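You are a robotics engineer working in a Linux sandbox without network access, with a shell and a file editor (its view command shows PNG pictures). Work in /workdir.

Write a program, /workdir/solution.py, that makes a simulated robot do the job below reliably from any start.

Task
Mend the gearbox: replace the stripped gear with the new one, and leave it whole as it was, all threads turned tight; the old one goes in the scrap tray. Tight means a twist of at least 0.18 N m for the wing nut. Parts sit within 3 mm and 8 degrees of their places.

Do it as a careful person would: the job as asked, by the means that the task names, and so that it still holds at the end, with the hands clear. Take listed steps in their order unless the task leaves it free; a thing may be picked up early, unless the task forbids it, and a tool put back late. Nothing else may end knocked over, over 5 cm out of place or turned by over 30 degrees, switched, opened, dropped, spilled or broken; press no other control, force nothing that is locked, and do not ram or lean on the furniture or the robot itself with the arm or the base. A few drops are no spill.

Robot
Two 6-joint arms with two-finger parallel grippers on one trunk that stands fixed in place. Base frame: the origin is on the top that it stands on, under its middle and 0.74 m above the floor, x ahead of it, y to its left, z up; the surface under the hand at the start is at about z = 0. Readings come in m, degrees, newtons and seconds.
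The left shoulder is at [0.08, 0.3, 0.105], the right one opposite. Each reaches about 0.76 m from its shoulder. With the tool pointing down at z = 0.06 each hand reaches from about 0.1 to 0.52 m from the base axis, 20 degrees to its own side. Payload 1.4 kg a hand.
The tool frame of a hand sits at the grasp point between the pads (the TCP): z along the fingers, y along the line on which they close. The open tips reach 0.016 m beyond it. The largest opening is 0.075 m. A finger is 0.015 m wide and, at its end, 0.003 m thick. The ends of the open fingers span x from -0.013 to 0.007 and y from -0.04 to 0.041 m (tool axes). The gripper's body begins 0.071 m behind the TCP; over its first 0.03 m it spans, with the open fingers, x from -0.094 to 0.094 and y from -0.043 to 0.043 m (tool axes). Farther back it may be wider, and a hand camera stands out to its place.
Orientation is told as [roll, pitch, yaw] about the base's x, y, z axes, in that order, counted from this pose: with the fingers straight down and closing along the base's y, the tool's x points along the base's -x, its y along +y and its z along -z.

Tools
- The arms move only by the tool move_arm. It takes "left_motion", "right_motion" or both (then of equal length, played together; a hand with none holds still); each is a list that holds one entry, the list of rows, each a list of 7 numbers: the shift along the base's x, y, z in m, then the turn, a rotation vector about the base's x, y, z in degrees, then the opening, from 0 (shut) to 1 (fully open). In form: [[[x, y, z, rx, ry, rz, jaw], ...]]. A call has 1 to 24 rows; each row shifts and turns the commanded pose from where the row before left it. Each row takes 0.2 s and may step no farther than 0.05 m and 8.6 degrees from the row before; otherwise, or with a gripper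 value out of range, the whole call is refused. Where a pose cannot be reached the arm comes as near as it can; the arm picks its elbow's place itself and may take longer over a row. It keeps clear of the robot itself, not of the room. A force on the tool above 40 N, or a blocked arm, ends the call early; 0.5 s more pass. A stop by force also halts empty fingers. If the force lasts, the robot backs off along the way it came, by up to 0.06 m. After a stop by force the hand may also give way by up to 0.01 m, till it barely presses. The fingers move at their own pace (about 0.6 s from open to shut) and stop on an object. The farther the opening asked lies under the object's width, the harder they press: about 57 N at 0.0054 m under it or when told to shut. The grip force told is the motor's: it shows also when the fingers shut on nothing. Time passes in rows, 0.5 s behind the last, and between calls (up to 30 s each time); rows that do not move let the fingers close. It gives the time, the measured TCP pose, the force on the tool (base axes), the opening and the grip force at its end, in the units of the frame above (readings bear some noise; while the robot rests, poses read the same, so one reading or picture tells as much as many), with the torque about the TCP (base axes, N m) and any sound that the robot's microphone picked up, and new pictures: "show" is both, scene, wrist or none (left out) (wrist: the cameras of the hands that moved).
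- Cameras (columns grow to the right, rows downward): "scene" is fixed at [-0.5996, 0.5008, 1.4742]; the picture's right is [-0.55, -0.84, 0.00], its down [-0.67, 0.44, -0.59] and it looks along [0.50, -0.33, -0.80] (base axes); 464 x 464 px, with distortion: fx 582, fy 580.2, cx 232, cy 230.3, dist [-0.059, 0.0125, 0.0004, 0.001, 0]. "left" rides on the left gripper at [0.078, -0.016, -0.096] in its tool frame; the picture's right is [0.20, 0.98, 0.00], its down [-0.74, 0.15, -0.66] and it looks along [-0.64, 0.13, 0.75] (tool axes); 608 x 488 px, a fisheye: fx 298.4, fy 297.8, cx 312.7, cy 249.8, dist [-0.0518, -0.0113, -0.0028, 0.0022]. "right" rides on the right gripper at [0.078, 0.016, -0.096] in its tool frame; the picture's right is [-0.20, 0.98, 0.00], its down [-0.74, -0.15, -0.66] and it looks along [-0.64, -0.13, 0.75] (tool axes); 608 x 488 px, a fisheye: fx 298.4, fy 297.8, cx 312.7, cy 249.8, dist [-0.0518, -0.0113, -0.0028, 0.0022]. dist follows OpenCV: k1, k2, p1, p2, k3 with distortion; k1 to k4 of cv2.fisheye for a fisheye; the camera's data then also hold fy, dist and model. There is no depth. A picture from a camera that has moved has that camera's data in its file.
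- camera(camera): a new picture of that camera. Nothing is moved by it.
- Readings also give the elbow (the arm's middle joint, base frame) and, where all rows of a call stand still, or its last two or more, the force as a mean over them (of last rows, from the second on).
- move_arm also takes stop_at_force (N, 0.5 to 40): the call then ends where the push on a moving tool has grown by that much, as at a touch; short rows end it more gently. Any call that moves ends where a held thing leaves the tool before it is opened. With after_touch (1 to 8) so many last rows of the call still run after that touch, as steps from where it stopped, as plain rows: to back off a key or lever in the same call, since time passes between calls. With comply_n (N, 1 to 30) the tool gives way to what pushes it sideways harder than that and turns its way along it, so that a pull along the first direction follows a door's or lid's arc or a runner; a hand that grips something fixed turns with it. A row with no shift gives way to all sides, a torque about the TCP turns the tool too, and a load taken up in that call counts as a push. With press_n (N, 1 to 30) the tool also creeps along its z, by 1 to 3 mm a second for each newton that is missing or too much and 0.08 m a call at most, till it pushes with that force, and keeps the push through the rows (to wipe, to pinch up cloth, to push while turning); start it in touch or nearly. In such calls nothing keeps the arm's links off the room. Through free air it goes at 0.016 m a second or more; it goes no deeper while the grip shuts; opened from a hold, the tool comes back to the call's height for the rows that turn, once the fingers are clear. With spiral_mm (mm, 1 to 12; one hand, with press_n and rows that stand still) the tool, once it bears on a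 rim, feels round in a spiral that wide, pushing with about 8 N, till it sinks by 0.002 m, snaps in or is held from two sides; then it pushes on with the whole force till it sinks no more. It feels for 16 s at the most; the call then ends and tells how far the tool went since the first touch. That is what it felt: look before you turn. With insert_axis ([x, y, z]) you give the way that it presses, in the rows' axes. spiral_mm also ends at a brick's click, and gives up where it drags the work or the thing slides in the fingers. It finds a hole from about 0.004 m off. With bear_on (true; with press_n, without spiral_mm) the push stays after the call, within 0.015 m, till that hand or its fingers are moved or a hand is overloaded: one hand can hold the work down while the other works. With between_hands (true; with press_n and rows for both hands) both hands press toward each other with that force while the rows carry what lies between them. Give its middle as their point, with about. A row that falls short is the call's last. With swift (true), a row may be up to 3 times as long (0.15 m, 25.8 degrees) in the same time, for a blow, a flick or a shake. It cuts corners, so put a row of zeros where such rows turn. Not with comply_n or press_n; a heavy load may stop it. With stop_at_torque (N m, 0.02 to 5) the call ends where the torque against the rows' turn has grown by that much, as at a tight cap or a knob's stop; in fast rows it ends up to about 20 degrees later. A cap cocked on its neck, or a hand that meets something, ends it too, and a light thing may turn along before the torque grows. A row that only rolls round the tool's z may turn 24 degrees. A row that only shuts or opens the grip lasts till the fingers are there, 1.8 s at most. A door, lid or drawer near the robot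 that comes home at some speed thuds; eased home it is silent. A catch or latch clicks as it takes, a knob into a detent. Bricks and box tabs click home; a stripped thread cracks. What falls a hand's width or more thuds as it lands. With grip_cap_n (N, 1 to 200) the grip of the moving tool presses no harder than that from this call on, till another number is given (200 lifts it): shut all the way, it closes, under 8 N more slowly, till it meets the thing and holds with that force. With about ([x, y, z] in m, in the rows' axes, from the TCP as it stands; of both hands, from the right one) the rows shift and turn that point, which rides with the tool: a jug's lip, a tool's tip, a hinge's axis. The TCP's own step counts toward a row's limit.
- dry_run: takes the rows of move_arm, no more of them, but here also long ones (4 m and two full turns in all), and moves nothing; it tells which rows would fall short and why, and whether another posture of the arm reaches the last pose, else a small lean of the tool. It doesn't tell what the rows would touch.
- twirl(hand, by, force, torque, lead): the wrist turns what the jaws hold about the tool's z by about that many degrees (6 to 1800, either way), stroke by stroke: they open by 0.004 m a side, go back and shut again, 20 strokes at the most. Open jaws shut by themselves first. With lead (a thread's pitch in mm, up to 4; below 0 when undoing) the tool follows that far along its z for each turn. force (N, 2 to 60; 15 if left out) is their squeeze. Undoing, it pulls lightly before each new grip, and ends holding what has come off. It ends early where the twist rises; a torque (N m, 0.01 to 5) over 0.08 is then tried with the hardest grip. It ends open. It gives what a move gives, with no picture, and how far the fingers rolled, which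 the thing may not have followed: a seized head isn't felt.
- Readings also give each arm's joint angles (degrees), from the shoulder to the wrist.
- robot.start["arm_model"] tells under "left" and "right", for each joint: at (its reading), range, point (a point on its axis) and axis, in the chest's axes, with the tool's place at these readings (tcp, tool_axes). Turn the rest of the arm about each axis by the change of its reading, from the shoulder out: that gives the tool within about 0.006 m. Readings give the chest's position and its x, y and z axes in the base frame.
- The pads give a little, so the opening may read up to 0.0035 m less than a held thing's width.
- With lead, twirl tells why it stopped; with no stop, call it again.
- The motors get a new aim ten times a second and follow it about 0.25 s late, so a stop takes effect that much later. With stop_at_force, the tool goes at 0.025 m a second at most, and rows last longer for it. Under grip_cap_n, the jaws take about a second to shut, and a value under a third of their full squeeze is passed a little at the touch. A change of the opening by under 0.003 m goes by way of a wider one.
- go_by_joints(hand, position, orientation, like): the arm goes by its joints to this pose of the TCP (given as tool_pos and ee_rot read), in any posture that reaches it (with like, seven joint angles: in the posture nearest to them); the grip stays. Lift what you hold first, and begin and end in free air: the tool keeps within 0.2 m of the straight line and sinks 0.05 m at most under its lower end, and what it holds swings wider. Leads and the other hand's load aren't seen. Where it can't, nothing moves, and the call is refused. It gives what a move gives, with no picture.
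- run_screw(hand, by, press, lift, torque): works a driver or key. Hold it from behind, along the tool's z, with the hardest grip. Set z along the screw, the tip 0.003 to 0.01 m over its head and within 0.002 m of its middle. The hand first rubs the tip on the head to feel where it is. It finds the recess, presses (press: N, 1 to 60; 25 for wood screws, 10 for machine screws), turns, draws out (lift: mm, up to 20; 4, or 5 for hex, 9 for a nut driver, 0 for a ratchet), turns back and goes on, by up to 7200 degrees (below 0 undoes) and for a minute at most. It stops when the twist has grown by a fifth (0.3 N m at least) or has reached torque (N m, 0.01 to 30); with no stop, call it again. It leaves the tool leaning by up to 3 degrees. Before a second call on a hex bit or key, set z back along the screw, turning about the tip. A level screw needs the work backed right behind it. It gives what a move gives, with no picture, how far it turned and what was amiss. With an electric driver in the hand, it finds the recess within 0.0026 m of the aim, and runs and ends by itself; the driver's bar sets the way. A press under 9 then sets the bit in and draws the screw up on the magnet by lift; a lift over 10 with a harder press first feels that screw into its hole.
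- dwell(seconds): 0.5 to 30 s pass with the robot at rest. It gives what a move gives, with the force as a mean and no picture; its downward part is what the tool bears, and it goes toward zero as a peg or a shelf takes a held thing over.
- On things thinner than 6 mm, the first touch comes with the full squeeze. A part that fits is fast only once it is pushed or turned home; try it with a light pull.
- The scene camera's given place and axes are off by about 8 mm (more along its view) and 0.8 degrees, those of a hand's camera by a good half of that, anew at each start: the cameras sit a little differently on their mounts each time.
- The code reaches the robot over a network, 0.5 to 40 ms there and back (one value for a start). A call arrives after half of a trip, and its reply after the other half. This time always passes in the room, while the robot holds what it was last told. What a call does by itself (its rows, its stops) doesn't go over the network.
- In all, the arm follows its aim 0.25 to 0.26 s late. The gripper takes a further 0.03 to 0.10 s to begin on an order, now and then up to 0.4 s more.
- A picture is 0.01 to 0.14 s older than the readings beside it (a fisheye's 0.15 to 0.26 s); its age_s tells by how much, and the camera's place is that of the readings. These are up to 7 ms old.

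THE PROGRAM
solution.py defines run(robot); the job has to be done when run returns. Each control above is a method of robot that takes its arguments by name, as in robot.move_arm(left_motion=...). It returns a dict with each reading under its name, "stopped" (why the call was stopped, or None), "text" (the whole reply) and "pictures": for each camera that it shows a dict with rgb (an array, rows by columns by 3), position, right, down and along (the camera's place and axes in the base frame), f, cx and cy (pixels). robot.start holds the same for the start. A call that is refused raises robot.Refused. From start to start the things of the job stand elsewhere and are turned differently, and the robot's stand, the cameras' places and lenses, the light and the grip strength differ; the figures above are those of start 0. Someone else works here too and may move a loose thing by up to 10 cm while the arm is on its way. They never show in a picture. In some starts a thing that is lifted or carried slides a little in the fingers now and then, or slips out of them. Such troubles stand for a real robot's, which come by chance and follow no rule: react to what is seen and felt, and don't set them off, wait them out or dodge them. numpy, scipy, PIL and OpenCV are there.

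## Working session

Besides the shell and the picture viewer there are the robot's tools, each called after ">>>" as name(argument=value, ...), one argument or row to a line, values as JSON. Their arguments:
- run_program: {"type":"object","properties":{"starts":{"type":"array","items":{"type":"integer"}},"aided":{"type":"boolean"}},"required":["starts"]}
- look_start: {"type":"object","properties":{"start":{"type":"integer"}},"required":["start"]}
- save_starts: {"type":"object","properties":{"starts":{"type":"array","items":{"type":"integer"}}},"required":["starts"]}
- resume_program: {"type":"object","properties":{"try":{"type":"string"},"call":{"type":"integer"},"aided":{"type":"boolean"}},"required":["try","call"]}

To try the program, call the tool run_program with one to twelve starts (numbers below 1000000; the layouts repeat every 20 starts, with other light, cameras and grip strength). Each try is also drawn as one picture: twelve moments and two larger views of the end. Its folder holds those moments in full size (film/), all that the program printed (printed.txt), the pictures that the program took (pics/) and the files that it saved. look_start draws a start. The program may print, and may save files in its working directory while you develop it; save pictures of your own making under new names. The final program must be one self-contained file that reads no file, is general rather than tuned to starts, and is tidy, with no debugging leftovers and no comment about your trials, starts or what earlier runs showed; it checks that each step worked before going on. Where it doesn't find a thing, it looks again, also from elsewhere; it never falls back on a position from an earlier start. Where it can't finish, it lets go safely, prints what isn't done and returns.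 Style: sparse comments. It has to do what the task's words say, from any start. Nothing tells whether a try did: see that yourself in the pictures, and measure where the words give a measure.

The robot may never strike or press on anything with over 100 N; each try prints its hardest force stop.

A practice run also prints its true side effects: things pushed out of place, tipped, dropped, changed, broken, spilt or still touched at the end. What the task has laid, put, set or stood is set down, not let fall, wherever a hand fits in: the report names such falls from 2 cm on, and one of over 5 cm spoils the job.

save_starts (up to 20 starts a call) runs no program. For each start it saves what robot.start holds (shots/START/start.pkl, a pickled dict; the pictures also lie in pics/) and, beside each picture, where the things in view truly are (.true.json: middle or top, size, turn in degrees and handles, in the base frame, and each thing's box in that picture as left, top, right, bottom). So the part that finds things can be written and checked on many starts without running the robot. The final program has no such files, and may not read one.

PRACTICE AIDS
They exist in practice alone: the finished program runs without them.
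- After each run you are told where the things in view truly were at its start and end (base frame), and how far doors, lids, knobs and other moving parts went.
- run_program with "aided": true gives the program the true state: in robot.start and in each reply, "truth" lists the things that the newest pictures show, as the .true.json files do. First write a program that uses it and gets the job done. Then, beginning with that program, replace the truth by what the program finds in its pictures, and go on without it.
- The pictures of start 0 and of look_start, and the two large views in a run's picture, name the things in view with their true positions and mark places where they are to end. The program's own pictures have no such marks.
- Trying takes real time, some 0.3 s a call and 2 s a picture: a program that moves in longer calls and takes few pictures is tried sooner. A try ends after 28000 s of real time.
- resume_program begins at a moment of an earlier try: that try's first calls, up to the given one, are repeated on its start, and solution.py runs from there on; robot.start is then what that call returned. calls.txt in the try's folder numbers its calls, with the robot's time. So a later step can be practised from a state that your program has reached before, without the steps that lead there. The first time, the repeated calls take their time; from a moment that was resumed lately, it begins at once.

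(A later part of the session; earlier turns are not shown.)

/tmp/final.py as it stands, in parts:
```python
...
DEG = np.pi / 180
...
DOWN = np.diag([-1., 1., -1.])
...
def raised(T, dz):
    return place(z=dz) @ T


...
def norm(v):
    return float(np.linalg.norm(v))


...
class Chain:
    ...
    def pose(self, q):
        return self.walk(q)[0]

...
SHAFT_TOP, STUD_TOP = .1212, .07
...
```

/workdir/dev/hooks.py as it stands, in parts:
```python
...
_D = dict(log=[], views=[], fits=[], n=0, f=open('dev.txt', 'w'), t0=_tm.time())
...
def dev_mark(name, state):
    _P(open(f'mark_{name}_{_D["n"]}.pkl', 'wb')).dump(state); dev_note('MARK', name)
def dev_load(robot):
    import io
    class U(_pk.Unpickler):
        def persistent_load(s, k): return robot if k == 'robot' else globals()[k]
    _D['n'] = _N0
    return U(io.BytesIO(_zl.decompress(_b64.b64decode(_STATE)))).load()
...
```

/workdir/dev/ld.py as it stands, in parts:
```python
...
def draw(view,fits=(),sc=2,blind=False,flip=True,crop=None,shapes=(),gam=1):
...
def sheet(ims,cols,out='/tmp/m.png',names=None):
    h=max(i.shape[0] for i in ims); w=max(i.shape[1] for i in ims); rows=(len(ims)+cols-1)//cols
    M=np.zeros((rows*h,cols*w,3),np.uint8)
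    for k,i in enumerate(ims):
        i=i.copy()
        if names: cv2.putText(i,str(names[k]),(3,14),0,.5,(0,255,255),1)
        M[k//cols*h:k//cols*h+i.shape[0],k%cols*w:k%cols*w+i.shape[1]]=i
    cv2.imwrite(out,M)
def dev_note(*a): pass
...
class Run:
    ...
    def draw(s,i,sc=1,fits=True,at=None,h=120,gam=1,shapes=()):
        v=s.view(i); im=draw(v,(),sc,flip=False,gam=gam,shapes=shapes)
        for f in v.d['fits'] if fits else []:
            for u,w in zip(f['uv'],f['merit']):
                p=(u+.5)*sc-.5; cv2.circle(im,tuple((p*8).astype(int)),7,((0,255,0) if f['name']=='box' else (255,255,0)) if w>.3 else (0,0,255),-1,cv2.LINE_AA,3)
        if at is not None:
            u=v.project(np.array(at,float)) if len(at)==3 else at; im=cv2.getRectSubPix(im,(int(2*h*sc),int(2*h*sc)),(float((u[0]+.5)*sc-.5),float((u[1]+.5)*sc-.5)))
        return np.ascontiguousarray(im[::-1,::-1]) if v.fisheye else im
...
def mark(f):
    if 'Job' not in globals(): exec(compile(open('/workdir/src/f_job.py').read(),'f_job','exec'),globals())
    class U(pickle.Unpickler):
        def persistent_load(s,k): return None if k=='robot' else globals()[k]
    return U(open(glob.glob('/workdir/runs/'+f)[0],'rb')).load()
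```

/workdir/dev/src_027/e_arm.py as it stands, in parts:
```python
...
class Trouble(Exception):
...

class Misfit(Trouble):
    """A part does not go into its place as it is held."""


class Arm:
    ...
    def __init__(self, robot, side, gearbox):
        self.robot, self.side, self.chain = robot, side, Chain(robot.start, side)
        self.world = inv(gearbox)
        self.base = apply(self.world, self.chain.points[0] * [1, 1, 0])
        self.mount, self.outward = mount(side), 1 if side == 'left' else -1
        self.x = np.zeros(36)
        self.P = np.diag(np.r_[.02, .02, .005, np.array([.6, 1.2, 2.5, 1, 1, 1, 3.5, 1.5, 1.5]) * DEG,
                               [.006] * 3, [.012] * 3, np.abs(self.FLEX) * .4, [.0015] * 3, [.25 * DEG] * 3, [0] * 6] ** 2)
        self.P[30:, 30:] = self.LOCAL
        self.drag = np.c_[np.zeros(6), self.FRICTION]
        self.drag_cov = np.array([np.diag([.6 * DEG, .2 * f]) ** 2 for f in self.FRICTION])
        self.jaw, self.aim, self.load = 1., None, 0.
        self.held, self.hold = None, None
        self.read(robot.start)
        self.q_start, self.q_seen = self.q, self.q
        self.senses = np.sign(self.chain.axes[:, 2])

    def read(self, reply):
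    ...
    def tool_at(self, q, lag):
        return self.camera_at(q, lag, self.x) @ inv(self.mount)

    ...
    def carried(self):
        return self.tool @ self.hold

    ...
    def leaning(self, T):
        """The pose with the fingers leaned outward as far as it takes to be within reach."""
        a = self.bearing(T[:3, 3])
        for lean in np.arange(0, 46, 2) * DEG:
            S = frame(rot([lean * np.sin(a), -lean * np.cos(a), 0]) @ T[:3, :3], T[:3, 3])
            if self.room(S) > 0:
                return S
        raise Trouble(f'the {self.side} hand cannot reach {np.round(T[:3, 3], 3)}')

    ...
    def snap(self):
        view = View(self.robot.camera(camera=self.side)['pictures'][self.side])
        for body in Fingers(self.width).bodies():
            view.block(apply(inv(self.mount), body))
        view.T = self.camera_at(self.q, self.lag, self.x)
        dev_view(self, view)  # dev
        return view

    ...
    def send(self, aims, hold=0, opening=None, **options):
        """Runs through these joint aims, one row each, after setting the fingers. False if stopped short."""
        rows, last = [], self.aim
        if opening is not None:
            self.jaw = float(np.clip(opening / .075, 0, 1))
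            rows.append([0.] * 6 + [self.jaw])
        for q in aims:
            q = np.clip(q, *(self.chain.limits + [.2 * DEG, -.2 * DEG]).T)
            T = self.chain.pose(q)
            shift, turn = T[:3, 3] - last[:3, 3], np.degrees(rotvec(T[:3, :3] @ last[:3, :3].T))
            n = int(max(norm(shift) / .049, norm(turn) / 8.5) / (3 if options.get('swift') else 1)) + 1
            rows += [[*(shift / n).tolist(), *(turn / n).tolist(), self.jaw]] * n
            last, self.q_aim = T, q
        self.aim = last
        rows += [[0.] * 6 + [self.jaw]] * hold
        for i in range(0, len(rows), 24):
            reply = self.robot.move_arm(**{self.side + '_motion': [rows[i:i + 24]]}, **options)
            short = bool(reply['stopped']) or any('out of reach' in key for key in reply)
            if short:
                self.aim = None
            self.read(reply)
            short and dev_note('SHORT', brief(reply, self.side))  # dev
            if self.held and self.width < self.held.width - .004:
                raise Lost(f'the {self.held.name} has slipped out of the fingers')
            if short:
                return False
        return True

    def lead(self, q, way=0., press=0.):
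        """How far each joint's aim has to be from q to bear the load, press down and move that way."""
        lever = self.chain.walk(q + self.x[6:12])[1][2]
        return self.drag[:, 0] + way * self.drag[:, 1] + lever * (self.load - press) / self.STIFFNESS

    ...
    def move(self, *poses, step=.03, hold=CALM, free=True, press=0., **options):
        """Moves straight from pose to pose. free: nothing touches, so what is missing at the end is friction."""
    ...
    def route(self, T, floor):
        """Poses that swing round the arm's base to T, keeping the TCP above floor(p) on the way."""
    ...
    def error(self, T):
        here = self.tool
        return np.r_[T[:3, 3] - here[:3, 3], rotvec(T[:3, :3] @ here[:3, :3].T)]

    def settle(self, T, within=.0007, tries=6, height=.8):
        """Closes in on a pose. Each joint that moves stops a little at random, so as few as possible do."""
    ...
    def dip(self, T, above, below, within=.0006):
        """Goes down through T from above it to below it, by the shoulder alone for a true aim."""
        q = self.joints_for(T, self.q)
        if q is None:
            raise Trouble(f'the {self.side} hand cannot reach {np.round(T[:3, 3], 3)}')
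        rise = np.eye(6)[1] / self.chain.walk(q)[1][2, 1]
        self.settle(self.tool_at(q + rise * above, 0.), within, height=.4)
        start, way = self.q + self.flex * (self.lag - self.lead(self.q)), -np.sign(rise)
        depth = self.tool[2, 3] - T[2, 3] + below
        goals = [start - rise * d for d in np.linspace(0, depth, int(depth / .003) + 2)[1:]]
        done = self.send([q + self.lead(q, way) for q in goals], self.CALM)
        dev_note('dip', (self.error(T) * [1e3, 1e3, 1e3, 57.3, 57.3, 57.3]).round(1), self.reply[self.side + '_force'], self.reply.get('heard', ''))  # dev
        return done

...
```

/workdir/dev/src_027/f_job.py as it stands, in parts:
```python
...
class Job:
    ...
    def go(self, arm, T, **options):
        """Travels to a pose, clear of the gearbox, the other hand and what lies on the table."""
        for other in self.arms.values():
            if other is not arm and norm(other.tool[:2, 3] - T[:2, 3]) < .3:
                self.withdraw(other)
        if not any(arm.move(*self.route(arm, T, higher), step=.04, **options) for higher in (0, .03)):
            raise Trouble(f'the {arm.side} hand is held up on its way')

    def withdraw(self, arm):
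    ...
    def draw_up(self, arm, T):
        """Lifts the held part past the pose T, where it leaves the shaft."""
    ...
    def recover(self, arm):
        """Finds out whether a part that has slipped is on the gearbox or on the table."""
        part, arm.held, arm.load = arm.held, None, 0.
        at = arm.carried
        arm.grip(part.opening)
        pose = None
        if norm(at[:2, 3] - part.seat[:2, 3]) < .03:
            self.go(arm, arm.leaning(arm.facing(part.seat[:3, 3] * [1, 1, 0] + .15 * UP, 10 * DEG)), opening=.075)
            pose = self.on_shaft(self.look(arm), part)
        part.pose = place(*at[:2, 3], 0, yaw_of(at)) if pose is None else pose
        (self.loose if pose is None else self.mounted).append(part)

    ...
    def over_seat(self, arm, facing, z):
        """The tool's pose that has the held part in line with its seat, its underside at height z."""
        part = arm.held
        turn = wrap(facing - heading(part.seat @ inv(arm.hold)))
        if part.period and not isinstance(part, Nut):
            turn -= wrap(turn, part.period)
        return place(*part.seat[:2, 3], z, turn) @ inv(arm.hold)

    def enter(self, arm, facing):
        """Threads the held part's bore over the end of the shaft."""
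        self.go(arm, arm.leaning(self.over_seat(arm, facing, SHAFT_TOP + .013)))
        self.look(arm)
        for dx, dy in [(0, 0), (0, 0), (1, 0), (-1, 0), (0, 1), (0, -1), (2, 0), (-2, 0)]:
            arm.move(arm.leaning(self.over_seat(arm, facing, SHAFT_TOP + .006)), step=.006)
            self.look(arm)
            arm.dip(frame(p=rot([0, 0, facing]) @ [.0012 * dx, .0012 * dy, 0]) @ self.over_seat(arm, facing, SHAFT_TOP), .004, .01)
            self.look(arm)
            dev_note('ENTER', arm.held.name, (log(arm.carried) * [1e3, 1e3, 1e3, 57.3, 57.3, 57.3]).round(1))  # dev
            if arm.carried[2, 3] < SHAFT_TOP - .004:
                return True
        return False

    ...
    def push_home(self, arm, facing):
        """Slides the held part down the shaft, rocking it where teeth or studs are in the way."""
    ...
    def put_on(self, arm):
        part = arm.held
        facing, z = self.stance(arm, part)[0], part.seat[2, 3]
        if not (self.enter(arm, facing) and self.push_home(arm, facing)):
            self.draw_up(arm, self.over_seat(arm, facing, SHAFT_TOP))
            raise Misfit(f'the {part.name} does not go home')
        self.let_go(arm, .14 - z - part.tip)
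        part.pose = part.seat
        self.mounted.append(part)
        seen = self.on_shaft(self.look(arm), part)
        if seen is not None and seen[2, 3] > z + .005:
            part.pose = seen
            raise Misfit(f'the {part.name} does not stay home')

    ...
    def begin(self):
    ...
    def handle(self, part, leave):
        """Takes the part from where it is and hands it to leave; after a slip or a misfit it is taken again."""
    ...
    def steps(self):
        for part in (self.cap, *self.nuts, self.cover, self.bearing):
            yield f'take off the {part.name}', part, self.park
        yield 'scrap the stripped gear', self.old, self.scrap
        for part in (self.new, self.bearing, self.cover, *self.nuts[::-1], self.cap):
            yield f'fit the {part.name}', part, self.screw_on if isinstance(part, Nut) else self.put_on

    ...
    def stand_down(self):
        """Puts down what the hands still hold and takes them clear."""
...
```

```bash
cd /workdir; python - <<'E'
import re
p='src/e_arm.py'; s=open(p).read()
s=s.replace('''class Misfit(Trouble):''','''class OutOfReach(Trouble):
    def __init__(self, arm, T):
        super().__init__(f'the {arm.side} hand cannot reach {np.round(T[:3, 3], 3)}')


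class Misfit(Trouble):''')
s=s.replace("raise Trouble(f'the {self.side} hand cannot reach {np.round(T[:3, 3], 3)}')","raise OutOfReach(self, T)")
s=s.replace("self.jaw, self.aim, self.load = 1., None, 0.","self.jaw, self.aim, self.adrift, self.load = 1., None, False, 0.")
s=s.replace('''            if short:
                self.aim = None
''','''            if short:
                self.aim, self.adrift = None, True
''')
s=s.replace('''    def lead(self, q, way=0., press=0.):''','''    def anchor(self):
        """After a stop the commanded pose is only roughly known; an absolute move on the spot fixes it again."""
        q = np.clip(self.q + self.lead(self.q), *(self.chain.limits + [.5 * DEG, -.5 * DEG]).T)
        T = self.chain.pose(q)
        angles = Rotation.from_matrix(T[:3, :3] @ DOWN.T).as_euler('xyz', degrees=True)
        try:
            reply = self.robot.go_by_joints(hand=self.side, position=T[:3, 3].tolist(), orientation=angles.tolist(),
                                            like=self.reply[self.side + '_joint angles'])
        except self.robot.Refused as refusal:
            dev_note('ANCHOR refused', refusal)  # dev
            return
        dev_note('ANCHOR', (np.subtract(reply[self.side + '_tool_pos'], self.reading[:3, 3]) * 1e3).round(1), np.subtract(reply[self.side + '_joint angles'], self.reply[self.side + '_joint angles']).round(1), reply['stopped'])  # dev
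        self.aim, self.q_aim, self.adrift = None if reply['stopped'] else T, q, bool(reply['stopped'])
        self.read(reply)

    def lead(self, q, way=0., press=0.):''').replace("except self.robot.Refused as refusal:\n            dev_note('ANCHOR refused', refusal)  # dev","except self.robot.Refused:\n            dev_note('ANCHOR refused', _tb.format_exc()[-300:])  # dev")
s=s.replace('''        self.settle(self.tool_at(q + rise * above, 0.), within, height=.4)
''','''        over = self.tool_at(q + rise * above, 0.)
        self.settle(over, within, height=.4)
        if norm(self.error(over)[:2]) > .005:
            return False
''')
open(p,'w').write(s)
p='src/f_job.py'; s=open(p).read()
s=s.replace('''        if not any(arm.move(*self.route(arm, T, higher), step=.04, **options) for higher in (0, .03)):
            raise Trouble(f'the {arm.side} hand is held up on its way')
''','''        for higher in (0, .03):
            if arm.adrift:
                arm.anchor()
            if arm.move(*self.route(arm, T, higher), step=.04, **options):
                return
        raise Trouble(f'the {arm.side} hand is held up on its way')
''')
s=s.replace("if norm(at[:2, 3] - part.seat[:2, 3]) < .03:","if norm(at[:2, 3] - part.seat[:2, 3]) < .18:")
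s=s.replace('''            if arm.carried[2, 3] < SHAFT_TOP - .004:
                return True
''','''            if arm.carried[2, 3] < SHAFT_TOP - .004:
                return norm(arm.carried[:2, 3]) < .008
''')
s=s.replace('''        if not (self.enter(arm, facing) and self.push_home(arm, facing)):
            self.draw_up(arm, self.over_seat(arm, facing, SHAFT_TOP))
''','''        try:
            home = self.enter(arm, facing) and self.push_home(arm, facing)
        except OutOfReach:
            home = False
        if not home:
            self.draw_up(arm, raised(arm.tool, SHAFT_TOP - arm.carried[2, 3]))
''')
open(p,'w').write(s)
E
cat > exp/drop.py <<'E'
import random
def main(robot):
    if '_STATE' in globals(): J=dev_load(robot)
    else:
        J=Job(robot); J.stage=0; J.begin(); dev_mark('s0',J)
    rng=random.Random(int(abs(robot.start['left_tool_pos'][0])*1e4)+SEED)
    first=rng.choice(DROPS) if '_STATE' not in globals() else 0
    raw=robot._r; armed={}
    class Dropper:
        def __getattr__(s,k): return getattr(raw,k)
        def move_arm(s,**kw):
            for A in J.arms.values():
                key=A.side+'_motion'
                if key in kw and A.held and armed.get('on') and len(kw[key][0])>=9 and A.carried[2,3]>.02 and not any(k.startswith('stop') for k in kw):
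                    rows=[list(r) for r in kw[key][0]]
                    if norm(np.sum(rows,0)[:2])<.05: continue
                    P=(A.carried[:3,3]+np.cumsum(np.array(rows)[:,:3],0)@A.world[:3,:3].T)
                    want=rng.uniform(*RANGE); k=int(np.argmin(np.abs(np.linalg.norm(P[:-2,:2],axis=1)-want)))
                    k=max(0,k+1)
                    for r in rows[k:k+2]: r[6]=min(1,(A.width+.014)/.075)
                    kw[key]=[rows]; armed['on']=False; dev_note('DROP',A.held.name,k,len(rows),round(want,3))
            return raw.move_arm(**kw)
    robot._r=Dropper()
    try:
        for A in J.arms.values():
            if A.held and A.width < A.held.width-.004: J.recover(A)
        for k,(name,part,leave) in list(enumerate(J.steps()))[J.stage:UNTIL]:
            dev_note('STEP',k,name,_D.get('time')); armed['on']=k in DROPS and k>=first
            J.handle(part,leave); J.stage=k+1; dev_mark(f's{k+1}',J)
        dev_note('DONE'); print('DONE')
    except Trouble as e:
        dev_note('FAIL',e,_tb.format_exc()); print('FAIL',e)
        dev_mark('fail',J)
        for A in J.arms.values(): A.snap()
        robot.camera(camera='scene')
    J.stand_down()
SEED=0; UNTIL=8; DROPS=(4,5,6,7); RANGE=(0,.1)
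E
python dev/build.py exp/drop.py
```

```text
(no output)
```

>>> run_program(
  starts=[0,1,3,4,5,6,7,8,10,13,14,16],
  aided=true,
)

```text
start 0: the program ran to its end; ended at 595 s after 373 calls; force stops 0; side effects: none; picture: runs/030_start0/film.png
truly, at the start (base frame, m): new gear middle [0.27, 0.321, 0.018], turned 151.0 degrees; gearbox cover middle [0.31, 0.05, 0.072], turned -90.0 degrees; wing nut middle [0.31, 0.123, 0.073], turned -90.0 degrees; wing nut middle [0.31, -0.023, 0.073], turned -90.0 degrees; spline cap middle [0.31, 0.05, 0.108], turned -90.0 degrees; scrap tray top [0.32, -0.27, 0.004], turned -90.0 degrees; scrap tray middle [0.32, -0.27, 0.015], turned -90.0 degrees; leaflet middle [0.599, 0.079, 0.133], turned -70.0 degrees; parts bin middle [0.665, -0.48, 0.063], turned -88.0 degrees
truly, at the end (base frame, m): new gear middle [0.31, 0.05, 0.051], turned 30.0 degrees; shaft bearing middle [0.31, 0.05, 0.075], turned 103.0 degrees; gearbox cover middle [0.264, 0.525, 0.016], turned -40.0 degrees; wing nut middle [0.179, 0.105, 0.01], turned 118.0 degrees; wing nut middle [0.182, -0.111, 0.01], turned -143.0 degrees; spline cap middle [0.265, 0.249, 0.016], turned -112.0 degrees; stripped gear middle [0.321, -0.268, 0.022], turned -138.0 degrees; scrap tray top [0.32, -0.27, 0.004], turned -90.0 degrees; scrap tray middle [0.32, -0.27, 0.015], turned -90.0 degrees; parts bin middle [0.665, -0.48, 0.063], turned -88.0 degrees
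DONE

start 1: the program ran to its end; ended at 564 s after 343 calls; force stops 0; side effects: none; picture: runs/030_start1/film.png
truly, at the start (base frame, m): new gear middle [0.367, 0.334, 0.018], turned 166.0 degrees; gearbox cover middle [0.31, 0.1, 0.072], turned -90.0 degrees; wing nut middle [0.31, 0.173, 0.073], turned -90.0 degrees; wing nut middle [0.31, 0.027, 0.073], turned -90.0 degrees; spline cap middle [0.31, 0.1, 0.108], turned -90.0 degrees; scrap tray top [0.32, -0.22, 0.004], turned -90.0 degrees; scrap tray middle [0.32, -0.22, 0.015], turned -90.0 degrees; leaflet middle [0.651, 0.2, 0.133], turned -82.0 degrees; parts bin middle [0.665, -0.43, 0.063], turned -88.0 degrees
truly, at the end (base frame, m): new gear middle [0.31, 0.1, 0.051], turned 91.0 degrees; shaft bearing middle [0.319, 0.135, 0.065], turned 13.0 degrees; gearbox cover middle [0.257, 0.507, 0.016], turned -45.0 degrees; wing nut middle [0.276, 0.252, 0.01], turned 179.0 degrees; wing nut middle [0.088, 0.584, 0.01], turned -99.0 degrees; spline cap middle [0.185, 0.098, 0.016], turned -129.0 degrees; stripped gear middle [0.325, -0.219, 0.022], turned -128.0 degrees; scrap tray top [0.32, -0.22, 0.004], turned -90.0 degrees; scrap tray middle [0.32, -0.22, 0.015], turned -90.0 degrees; parts bin middle [0.665, -0.43, 0.063], turned -88.0 degrees; leaflet middle [0.651, 0.2, 0.133], turned -82.0 degrees
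FAIL the bearing is not to be seen

start 3: the program ran to its end; ended at 427 s after 252 calls; force stops 0; side effects: none; picture: runs/030_start3/film.png
truly, at the start (base frame, m): new gear middle [0.197, 0.381, 0.018], turned 158.0 degrees; gearbox cover middle [0.36, 0.1, 0.072], turned -90.0 degrees; wing nut middle [0.36, 0.173, 0.073], turned -90.0 degrees; wing nut middle [0.36, 0.027, 0.073], turned -90.0 degrees; spline cap middle [0.36, 0.1, 0.108], turned -90.0 degrees; scrap tray top [0.37, -0.22, 0.004], turned -90.0 degrees; scrap tray middle [0.37, -0.22, 0.015], turned -90.0 degrees; parts bin middle [0.715, -0.43, 0.063], turned -88.0 degrees; leaflet middle [0.668, -0.025, 0.133], turned -94.0 degrees
truly, at the end (base frame, m): new gear middle [0.197, 0.381, 0.018], turned 158.0 degrees; shaft bearing middle [0.256, 0.506, 0.006], turned -14.0 degrees; gearbox cover middle [0.174, 0.066, 0.016], turned -151.0 degrees; wing nut middle [0.329, 0.394, 0.01], turned -178.0 degrees; wing nut middle [0.264, 0.273, 0.01], turned 161.0 degrees; spline cap middle [0.345, 0.293, 0.016], turned -59.0 degrees; stripped gear middle [0.368, 0.14, 0.078], turned 8.0 degrees; scrap tray top [0.37, -0.22, 0.004], turned -90.0 degrees; scrap tray middle [0.37, -0.22, 0.015], turned -90.0 degrees
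FAIL the stripped gear is not to be seen

start 4: the program ran to its end; ended at 532 s after 321 calls; force stops 0; side effects: none; picture: runs/030_start4/film.png
truly, at the start (base frame, m): new gear middle [0.166, 0.222, 0.018], turned 91.0 degrees; gearbox cover middle [0.31, -0.05, 0.072], turned -90.0 degrees; wing nut middle [0.31, 0.023, 0.073], turned -90.0 degrees; wing nut middle [0.31, -0.123, 0.073], turned -90.0 degrees; spline cap middle [0.31, -0.05, 0.108], turned -90.0 degrees; scrap tray top [0.32, -0.37, 0.004], turned -90.0 degrees; scrap tray middle [0.32, -0.37, 0.015], turned -90.0 degrees; leaflet middle [0.564, -0.121, 0.133], turned -86.0 degrees; parts bin middle [0.665, -0.58, 0.063], turned -88.0 degrees
truly, at the end (base frame, m): new gear middle [0.354, 0.095, 0.024], turned 45.0 degrees; shaft bearing middle [0.292, -0.532, 0.006], turned 177.0 degrees; gearbox cover middle [0.125, -0.549, 0.016], turned -166.0 degrees; wing nut middle [0.294, 0.135, 0.01], turned 140.0 degrees; wing nut middle [0.282, -0.196, 0.02], turned 159.0 degrees; spline cap middle [0.19, -0.065, 0.016], turned -52.0 degrees; stripped gear middle [0.321, -0.37, 0.022], turned -156.0 degrees; scrap tray top [0.32, -0.37, 0.004], turned -90.0 degrees; scrap tray middle [0.32, -0.37, 0.015], turned -90.0 degrees; leaflet middle [0.564, -0.121, 0.133], turned -86.0 degrees; parts bin middle [0.665, -0.58, 0.063], turned -88.0 degrees
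FAIL the fingers do not get hold of the new gear

start 5: the program ran to its end; ended at 451 s after 260 calls; force stops 0; side effects: none; picture: runs/030_start5/film.png
truly, at the start (base frame, m): new gear middle [0.248, 0.303, 0.018], turned -165.0 degrees; gearbox cover middle [0.26, 0.1, 0.072], turned -90.0 degrees; wing nut middle [0.26, 0.173, 0.073], turned -90.0 degrees; wing nut middle [0.26, 0.027, 0.073], turned -90.0 degrees; spline cap middle [0.26, 0.1, 0.108], turned -90.0 degrees; scrap tray top [0.27, -0.22, 0.004], turned -90.0 degrees; scrap tray middle [0.27, -0.22, 0.015], turned -90.0 degrees; leaflet middle [0.57, 0.202, 0.133], turned -85.0 degrees; parts bin middle [0.615, -0.43, 0.063], turned -88.0 degrees
truly, at the end (base frame, m): new gear middle [0.248, 0.303, 0.018], turned -165.0 degrees; shaft bearing middle [0.168, 0.609, 0.006], turned 25.0 degrees; gearbox cover middle [0.257, 0.473, 0.016], turned -50.0 degrees; wing nut middle [-0.037, 0.573, 0.01], turned -70.0 degrees; wing nut middle [0.118, 0.521, 0.01], turned -103.0 degrees; spline cap middle [0.081, 0.589, 0.016], turned 40.0 degrees; stripped gear middle [0.293, 0.06, 0.094], turned -107.0 degrees; scrap tray top [0.27, -0.22, 0.004], turned -90.0 degrees; scrap tray middle [0.27, -0.22, 0.015], turned -90.0 degrees; leaflet middle [0.57, 0.202, 0.133], turned -85.0 degrees; parts bin middle [0.615, -0.43, 0.063], turned -88.0 degrees
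FAIL the stripped gear is not to be seen

start 6: the program ran to its end; ended at 748 s after 456 calls; force stops 0; side effects: none; picture: runs/030_start6/film.png
truly, at the start (base frame, m): new gear middle [0.265, 0.279, 0.018], turned -6.0 degrees; gearbox cover middle [0.26, 0.0, 0.072], turned -90.0 degrees; wing nut middle [0.26, 0.073, 0.073], turned -90.0 degrees; wing nut middle [0.26, -0.073, 0.073], turned -90.0 degrees; spline cap middle [0.26, 0.0, 0.108], turned -90.0 degrees; scrap tray top [0.27, -0.32, 0.004], turned -90.0 degrees; scrap tray middle [0.27, -0.32, 0.015], turned -90.0 degrees; leaflet middle [0.554, -0.058, 0.133], turned -87.0 degrees; parts bin middle [0.615, -0.53, 0.063], turned -88.0 degrees
truly, at the end (base frame, m): new gear middle [0.26, 0.0, 0.051], turned -90.0 degrees; shaft bearing middle [0.299, 0.075, 0.016], turned 45.0 degrees; gearbox cover middle [0.25, 0.503, 0.016], turned -43.0 degrees; wing nut middle [0.183, 0.153, 0.01], turned -108.0 degrees; wing nut middle [0.238, -0.508, 0.01], turned 108.0 degrees; spline cap middle [0.275, 0.425, 0.014], turned 25.0 degrees; stripped gear middle [0.269, -0.318, 0.022], turned 149.0 degrees; scrap tray top [0.27, -0.32, 0.004], turned -90.0 degrees; scrap tray middle [0.27, -0.32, 0.015], turned -90.0 degrees; parts bin middle [0.615, -0.53, 0.063], turned -88.0 degrees; leaflet middle [0.554, -0.058, 0.133], turned -87.0 degrees
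FAIL the bearing is out of reach

start 7: the program ran to its end; ended at 511 s after 300 calls; force stops 0; side effects: none; picture: runs/030_start7/film.png
truly, at the start (base frame, m): new gear middle [0.305, 0.205, 0.018], turned -171.0 degrees; gearbox cover middle [0.31, 0.0, 0.072], turned -90.0 degrees; wing nut middle [0.31, 0.073, 0.073], turned -90.0 degrees; wing nut middle [0.31, -0.073, 0.073], turned -90.0 degrees; spline cap middle [0.31, 0.0, 0.108], turned -90.0 degrees; scrap tray top [0.32, -0.32, 0.004], turned -90.0 degrees; scrap tray middle [0.32, -0.32, 0.015], turned -90.0 degrees; leaflet middle [0.596, -0.135, 0.133], turned -83.0 degrees; parts bin middle [0.665, -0.53, 0.063], turned -88.0 degrees
truly, at the end (base frame, m): new gear middle [0.377, 0.129, 0.028], turned 133.0 degrees; shaft bearing middle [0.206, 0.154, 0.006], turned -105.0 degrees; gearbox cover middle [0.306, 0.432, 0.016], turned -60.0 degrees; wing nut middle [0.162, 0.552, 0.01], turned 48.0 degrees; wing nut middle [0.183, -0.095, 0.01], turned -135.0 degrees; spline cap middle [0.184, 0.086, 0.016], turned -141.0 degrees; stripped gear middle [0.319, -0.32, 0.022], turned -144.0 degrees; scrap tray top [0.32, -0.32, 0.004], turned -90.0 degrees; scrap tray middle [0.32, -0.32, 0.015], turned -90.0 degrees; leaflet middle [0.596, -0.135, 0.133], turned -83.0 degrees; parts bin middle [0.665, -0.53, 0.063], turned -88.0 degrees
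FAIL the new gear is not to be seen

start 8: the program ran to its end; ended at 478 s after 289 calls; force stops 0; side effects: none; picture: runs/030_start8/film.png
truly, at the start (base frame, m): new gear middle [0.437, 0.369, 0.018], turned 110.0 degrees; gearbox cover middle [0.36, 0.1, 0.072], turned -90.0 degrees; wing nut middle [0.36, 0.173, 0.073], turned -90.0 degrees; wing nut middle [0.36, 0.027, 0.073], turned -90.0 degrees; spline cap middle [0.36, 0.1, 0.108], turned -90.0 degrees; scrap tray top [0.37, -0.22, 0.004], turned -90.0 degrees; scrap tray middle [0.37, -0.22, 0.015], turned -90.0 degrees; leaflet middle [0.685, 0.073, 0.133], turned -84.0 degrees; parts bin middle [0.715, -0.43, 0.063], turned -88.0 degrees
truly, at the end (base frame, m): new gear middle [0.439, 0.284, 0.018], turned -136.0 degrees; shaft bearing middle [0.234, 0.512, 0.006], turned -8.0 degrees; gearbox cover middle [0.173, 0.09, 0.016], turned -150.0 degrees; wing nut middle [0.307, 0.418, 0.01], turned -159.0 degrees; wing nut middle [0.328, 0.348, 0.01], turned 168.0 degrees; spline cap middle [0.333, 0.278, 0.016], turned -61.0 degrees; stripped gear middle [0.38, -0.218, 0.022], turned -127.0 degrees; scrap tray top [0.37, -0.22, 0.004], turned -90.0 degrees; scrap tray middle [0.37, -0.22, 0.015], turned -90.0 degrees
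FAIL the new gear is not to be seen

start 10: the program ran to its end; ended at 463 s after 265 calls; force stops 0; side effects: none; picture: runs/030_start10/film.png
truly, at the start (base frame, m): new gear middle [0.26, 0.182, 0.018], turned 27.0 degrees; gearbox cover middle [0.31, -0.05, 0.072], turned -90.0 degrees; wing nut middle [0.31, 0.023, 0.073], turned -90.0 degrees; wing nut middle [0.31, -0.123, 0.073], turned -90.0 degrees; spline cap middle [0.31, -0.05, 0.108], turned -90.0 degrees; scrap tray top [0.32, -0.37, 0.004], turned -90.0 degrees; scrap tray middle [0.32, -0.37, 0.015], turned -90.0 degrees; leaflet middle [0.631, -0.196, 0.133], turned -102.0 degrees; parts bin middle [0.665, -0.58, 0.063], turned -88.0 degrees
truly, at the end (base frame, m): new gear middle [0.26, 0.182, 0.018], turned 27.0 degrees; shaft bearing middle [0.317, -0.081, 0.066], turned 97.0 degrees; gearbox cover middle [0.124, -0.545, 0.016], turned -166.0 degrees; wing nut middle [0.192, 0.097, 0.01], turned -81.0 degrees; wing nut middle [0.188, -0.119, 0.01], turned -112.0 degrees; spline cap middle [0.191, -0.052, 0.016], turned -48.0 degrees; stripped gear middle [0.31, -0.05, 0.051], turned -90.0 degrees; scrap tray top [0.32, -0.37, 0.004], turned -90.0 degrees; scrap tray middle [0.32, -0.37, 0.015], turned -90.0 degrees; leaflet middle [0.631, -0.196, 0.133], turned -102.0 degrees
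FAIL the bearing is not to be seen

start 13: the program ran to its end; ended at 515 s after 310 calls; force stops 0; side effects: none; picture: runs/030_start13/film.png
truly, at the start (base frame, m): new gear middle [0.364, 0.242, 0.018], turned -126.0 degrees; gearbox cover middle [0.31, 0.0, 0.072], turned -90.0 degrees; wing nut middle [0.31, 0.073, 0.073], turned -90.0 degrees; wing nut middle [0.31, -0.073, 0.073], turned -90.0 degrees; spline cap middle [0.31, 0.0, 0.108], turned -90.0 degrees; scrap tray top [0.32, -0.32, 0.004], turned -90.0 degrees; scrap tray middle [0.32, -0.32, 0.015], turned -90.0 degrees; leaflet middle [0.61, -0.101, 0.133], turned -83.0 degrees; parts bin middle [0.665, -0.53, 0.063], turned -88.0 degrees
truly, at the end (base frame, m): new gear middle [0.356, 0.132, 0.026], turned -162.0 degrees; shaft bearing middle [0.219, 0.153, 0.006], turned -81.0 degrees; gearbox cover middle [0.291, 0.434, 0.016], turned -59.0 degrees; wing nut middle [0.183, 0.068, 0.01], turned 88.0 degrees; wing nut middle [0.185, -0.076, 0.01], turned -99.0 degrees; spline cap middle [0.295, 0.155, 0.016], turned -51.0 degrees; stripped gear middle [0.321, -0.32, 0.022], turned -143.0 degrees; scrap tray top [0.32, -0.32, 0.004], turned -90.0 degrees; scrap tray middle [0.32, -0.32, 0.015], turned -90.0 degrees; parts bin middle [0.665, -0.53, 0.063], turned -88.0 degrees
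FAIL the fingers do not get hold of the new gear

start 14: the program ran to its end; ended at 434 s after 253 calls; force stops 0; side effects: sd worn was dropped, not set down; picture: runs/030_start14/film.png
truly, at the start (base frame, m): new gear middle [0.271, 0.335, 0.018], turned -62.0 degrees; gearbox cover middle [0.26, 0.1, 0.072], turned -90.0 degrees; wing nut middle [0.26, 0.173, 0.073], turned -90.0 degrees; wing nut middle [0.26, 0.027, 0.073], turned -90.0 degrees; spline cap middle [0.26, 0.1, 0.108], turned -90.0 degrees; scrap tray top [0.27, -0.22, 0.004], turned -90.0 degrees; scrap tray middle [0.27, -0.22, 0.015], turned -90.0 degrees; parts bin middle [0.615, -0.43, 0.063], turned -88.0 degrees; leaflet middle [0.598, 0.065, 0.133], turned -81.0 degrees
truly, at the end (base frame, m): new gear middle [0.271, 0.335, 0.018], turned -62.0 degrees; shaft bearing middle [0.069, 0.504, 0.006], turned 39.0 degrees; gearbox cover middle [0.211, 0.517, 0.016], turned -35.0 degrees; wing nut middle [-0.041, 0.486, 0.01], turned -75.0 degrees; wing nut middle [-0.051, 0.566, 0.01], turned -68.0 degrees; spline cap middle [0.106, 0.547, 0.016], turned 50.0 degrees; stripped gear middle [0.237, -0.001, 0.059], turned -73.0 degrees; scrap tray top [0.27, -0.22, 0.004], turned -90.0 degrees; scrap tray middle [0.27, -0.22, 0.015], turned -90.0 degrees; parts bin middle [0.615, -0.43, 0.063], turned -88.0 degrees
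FAIL the stripped gear is not to be seen

start 16: the program ran to its end; ended at 541 s after 335 calls; force stops 0; side effects: none; picture: runs/030_start16/film.png
truly, at the start (base frame, m): new gear middle [0.369, 0.275, 0.018], turned -149.0 degrees; gearbox cover middle [0.31, 0.05, 0.072], turned -90.0 degrees; wing nut middle [0.31, 0.123, 0.073], turned -90.0 degrees; wing nut middle [0.31, -0.023, 0.073], turned -90.0 degrees; spline cap middle [0.31, 0.05, 0.108], turned -90.0 degrees; scrap tray top [0.32, -0.27, 0.004], turned -90.0 degrees; scrap tray middle [0.32, -0.27, 0.015], turned -90.0 degrees; leaflet middle [0.604, 0.031, 0.133], turned -92.0 degrees; parts bin middle [0.665, -0.48, 0.063], turned -88.0 degrees
truly, at the end (base frame, m): new gear middle [0.31, 0.05, 0.051], turned 151.0 degrees; shaft bearing middle [0.3, 0.087, 0.059], turned -91.0 degrees; gearbox cover middle [0.297, 0.454, 0.016], turned -58.0 degrees; wing nut middle [0.295, 0.202, 0.01], turned 174.0 degrees; wing nut middle [0.191, -0.062, 0.01], turned -143.0 degrees; spline cap middle [0.189, 0.085, 0.016], turned -143.0 degrees; stripped gear middle [0.322, -0.269, 0.022], turned -139.0 degrees; scrap tray top [0.32, -0.27, 0.004], turned -90.0 degrees; scrap tray middle [0.32, -0.27, 0.015], turned -90.0 degrees; parts bin middle [0.665, -0.48, 0.063], turned -88.0 degrees
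FAIL the bearing is not to be seen
```

```bash
cd /workdir; for s in 0 1 3 4 5 6 7 8 10 13 14 16; do echo "$s: $(grep -h ' DROP \|ANCHOR' runs/030_start$s/dev.txt | cut -c1-75 | tr '\n' ';')"; done | cut -c1-420; python - <<'E'
exec(open('dev/ld.py').read())
ims=[];names=[]
for s in (1,3,4,5,6,7,8,10,13,14,16):
    R=Run(f'030_start{s}')
    L=open(R.dir+'/dev.txt').read().splitlines()
    l=[x for x in L if ' LOST ' in x][-1]; n=int(l.split()[0])
    i=[i for i,v in enumerate(R.views) if v['n']>n][0]
    ims.append(R.draw(i,sc=.8,fits=False)); 
    nm={'bearing':'shaft bearing'}.get(l.split('LOST ')[1].split(' [')[0],l.split('LOST ')[1].split(' [')[0])
    t=[t for v in R.views[i:] for t in (v['truth'] or []) if t['name']==nm]
    names.append(f'{s} {nm} tilt {t[0]["tilt"] if t else None} {t[-1]["tilt"] if t else None}')
sheet(ims,4,names=names)
E
```

```text
0: 263 DROP new gear 10 15 0.03;328 DROP bearing 21 24 0.075;
1: 252 DROP new gear 7 14 0.079;306 DROP bearing 9 14 0.03;
3: 226 DROP stripped gear 2 17 0.049;
4: 262 DROP new gear 11 16 0.03;
5: 229 DROP stripped gear 3 17 0.052;
6: 225 DROP bearing 6 24 0.097;231 ANCHOR [-4.6  4.1  0.1] [-0.9  0.   0.  -0.1  0.   0.1 -0.2] None;285 DROP stripped gear 3 17 0.072;369 DROP new gear 8 15 0.083;427 DROP bearing 22 24 0.041;
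7: 263 DROP new gear 10 15 0.03;
8: 254 DROP new gear 12 17 0.031;
10: 228 DROP bearing 3 13 0.056;
13: 258 DROP new gear 9 14 0.03;
14: 228 DROP stripped gear 4 17 0.092;
16: 298 DROP bearing 10 15 0.048;
```

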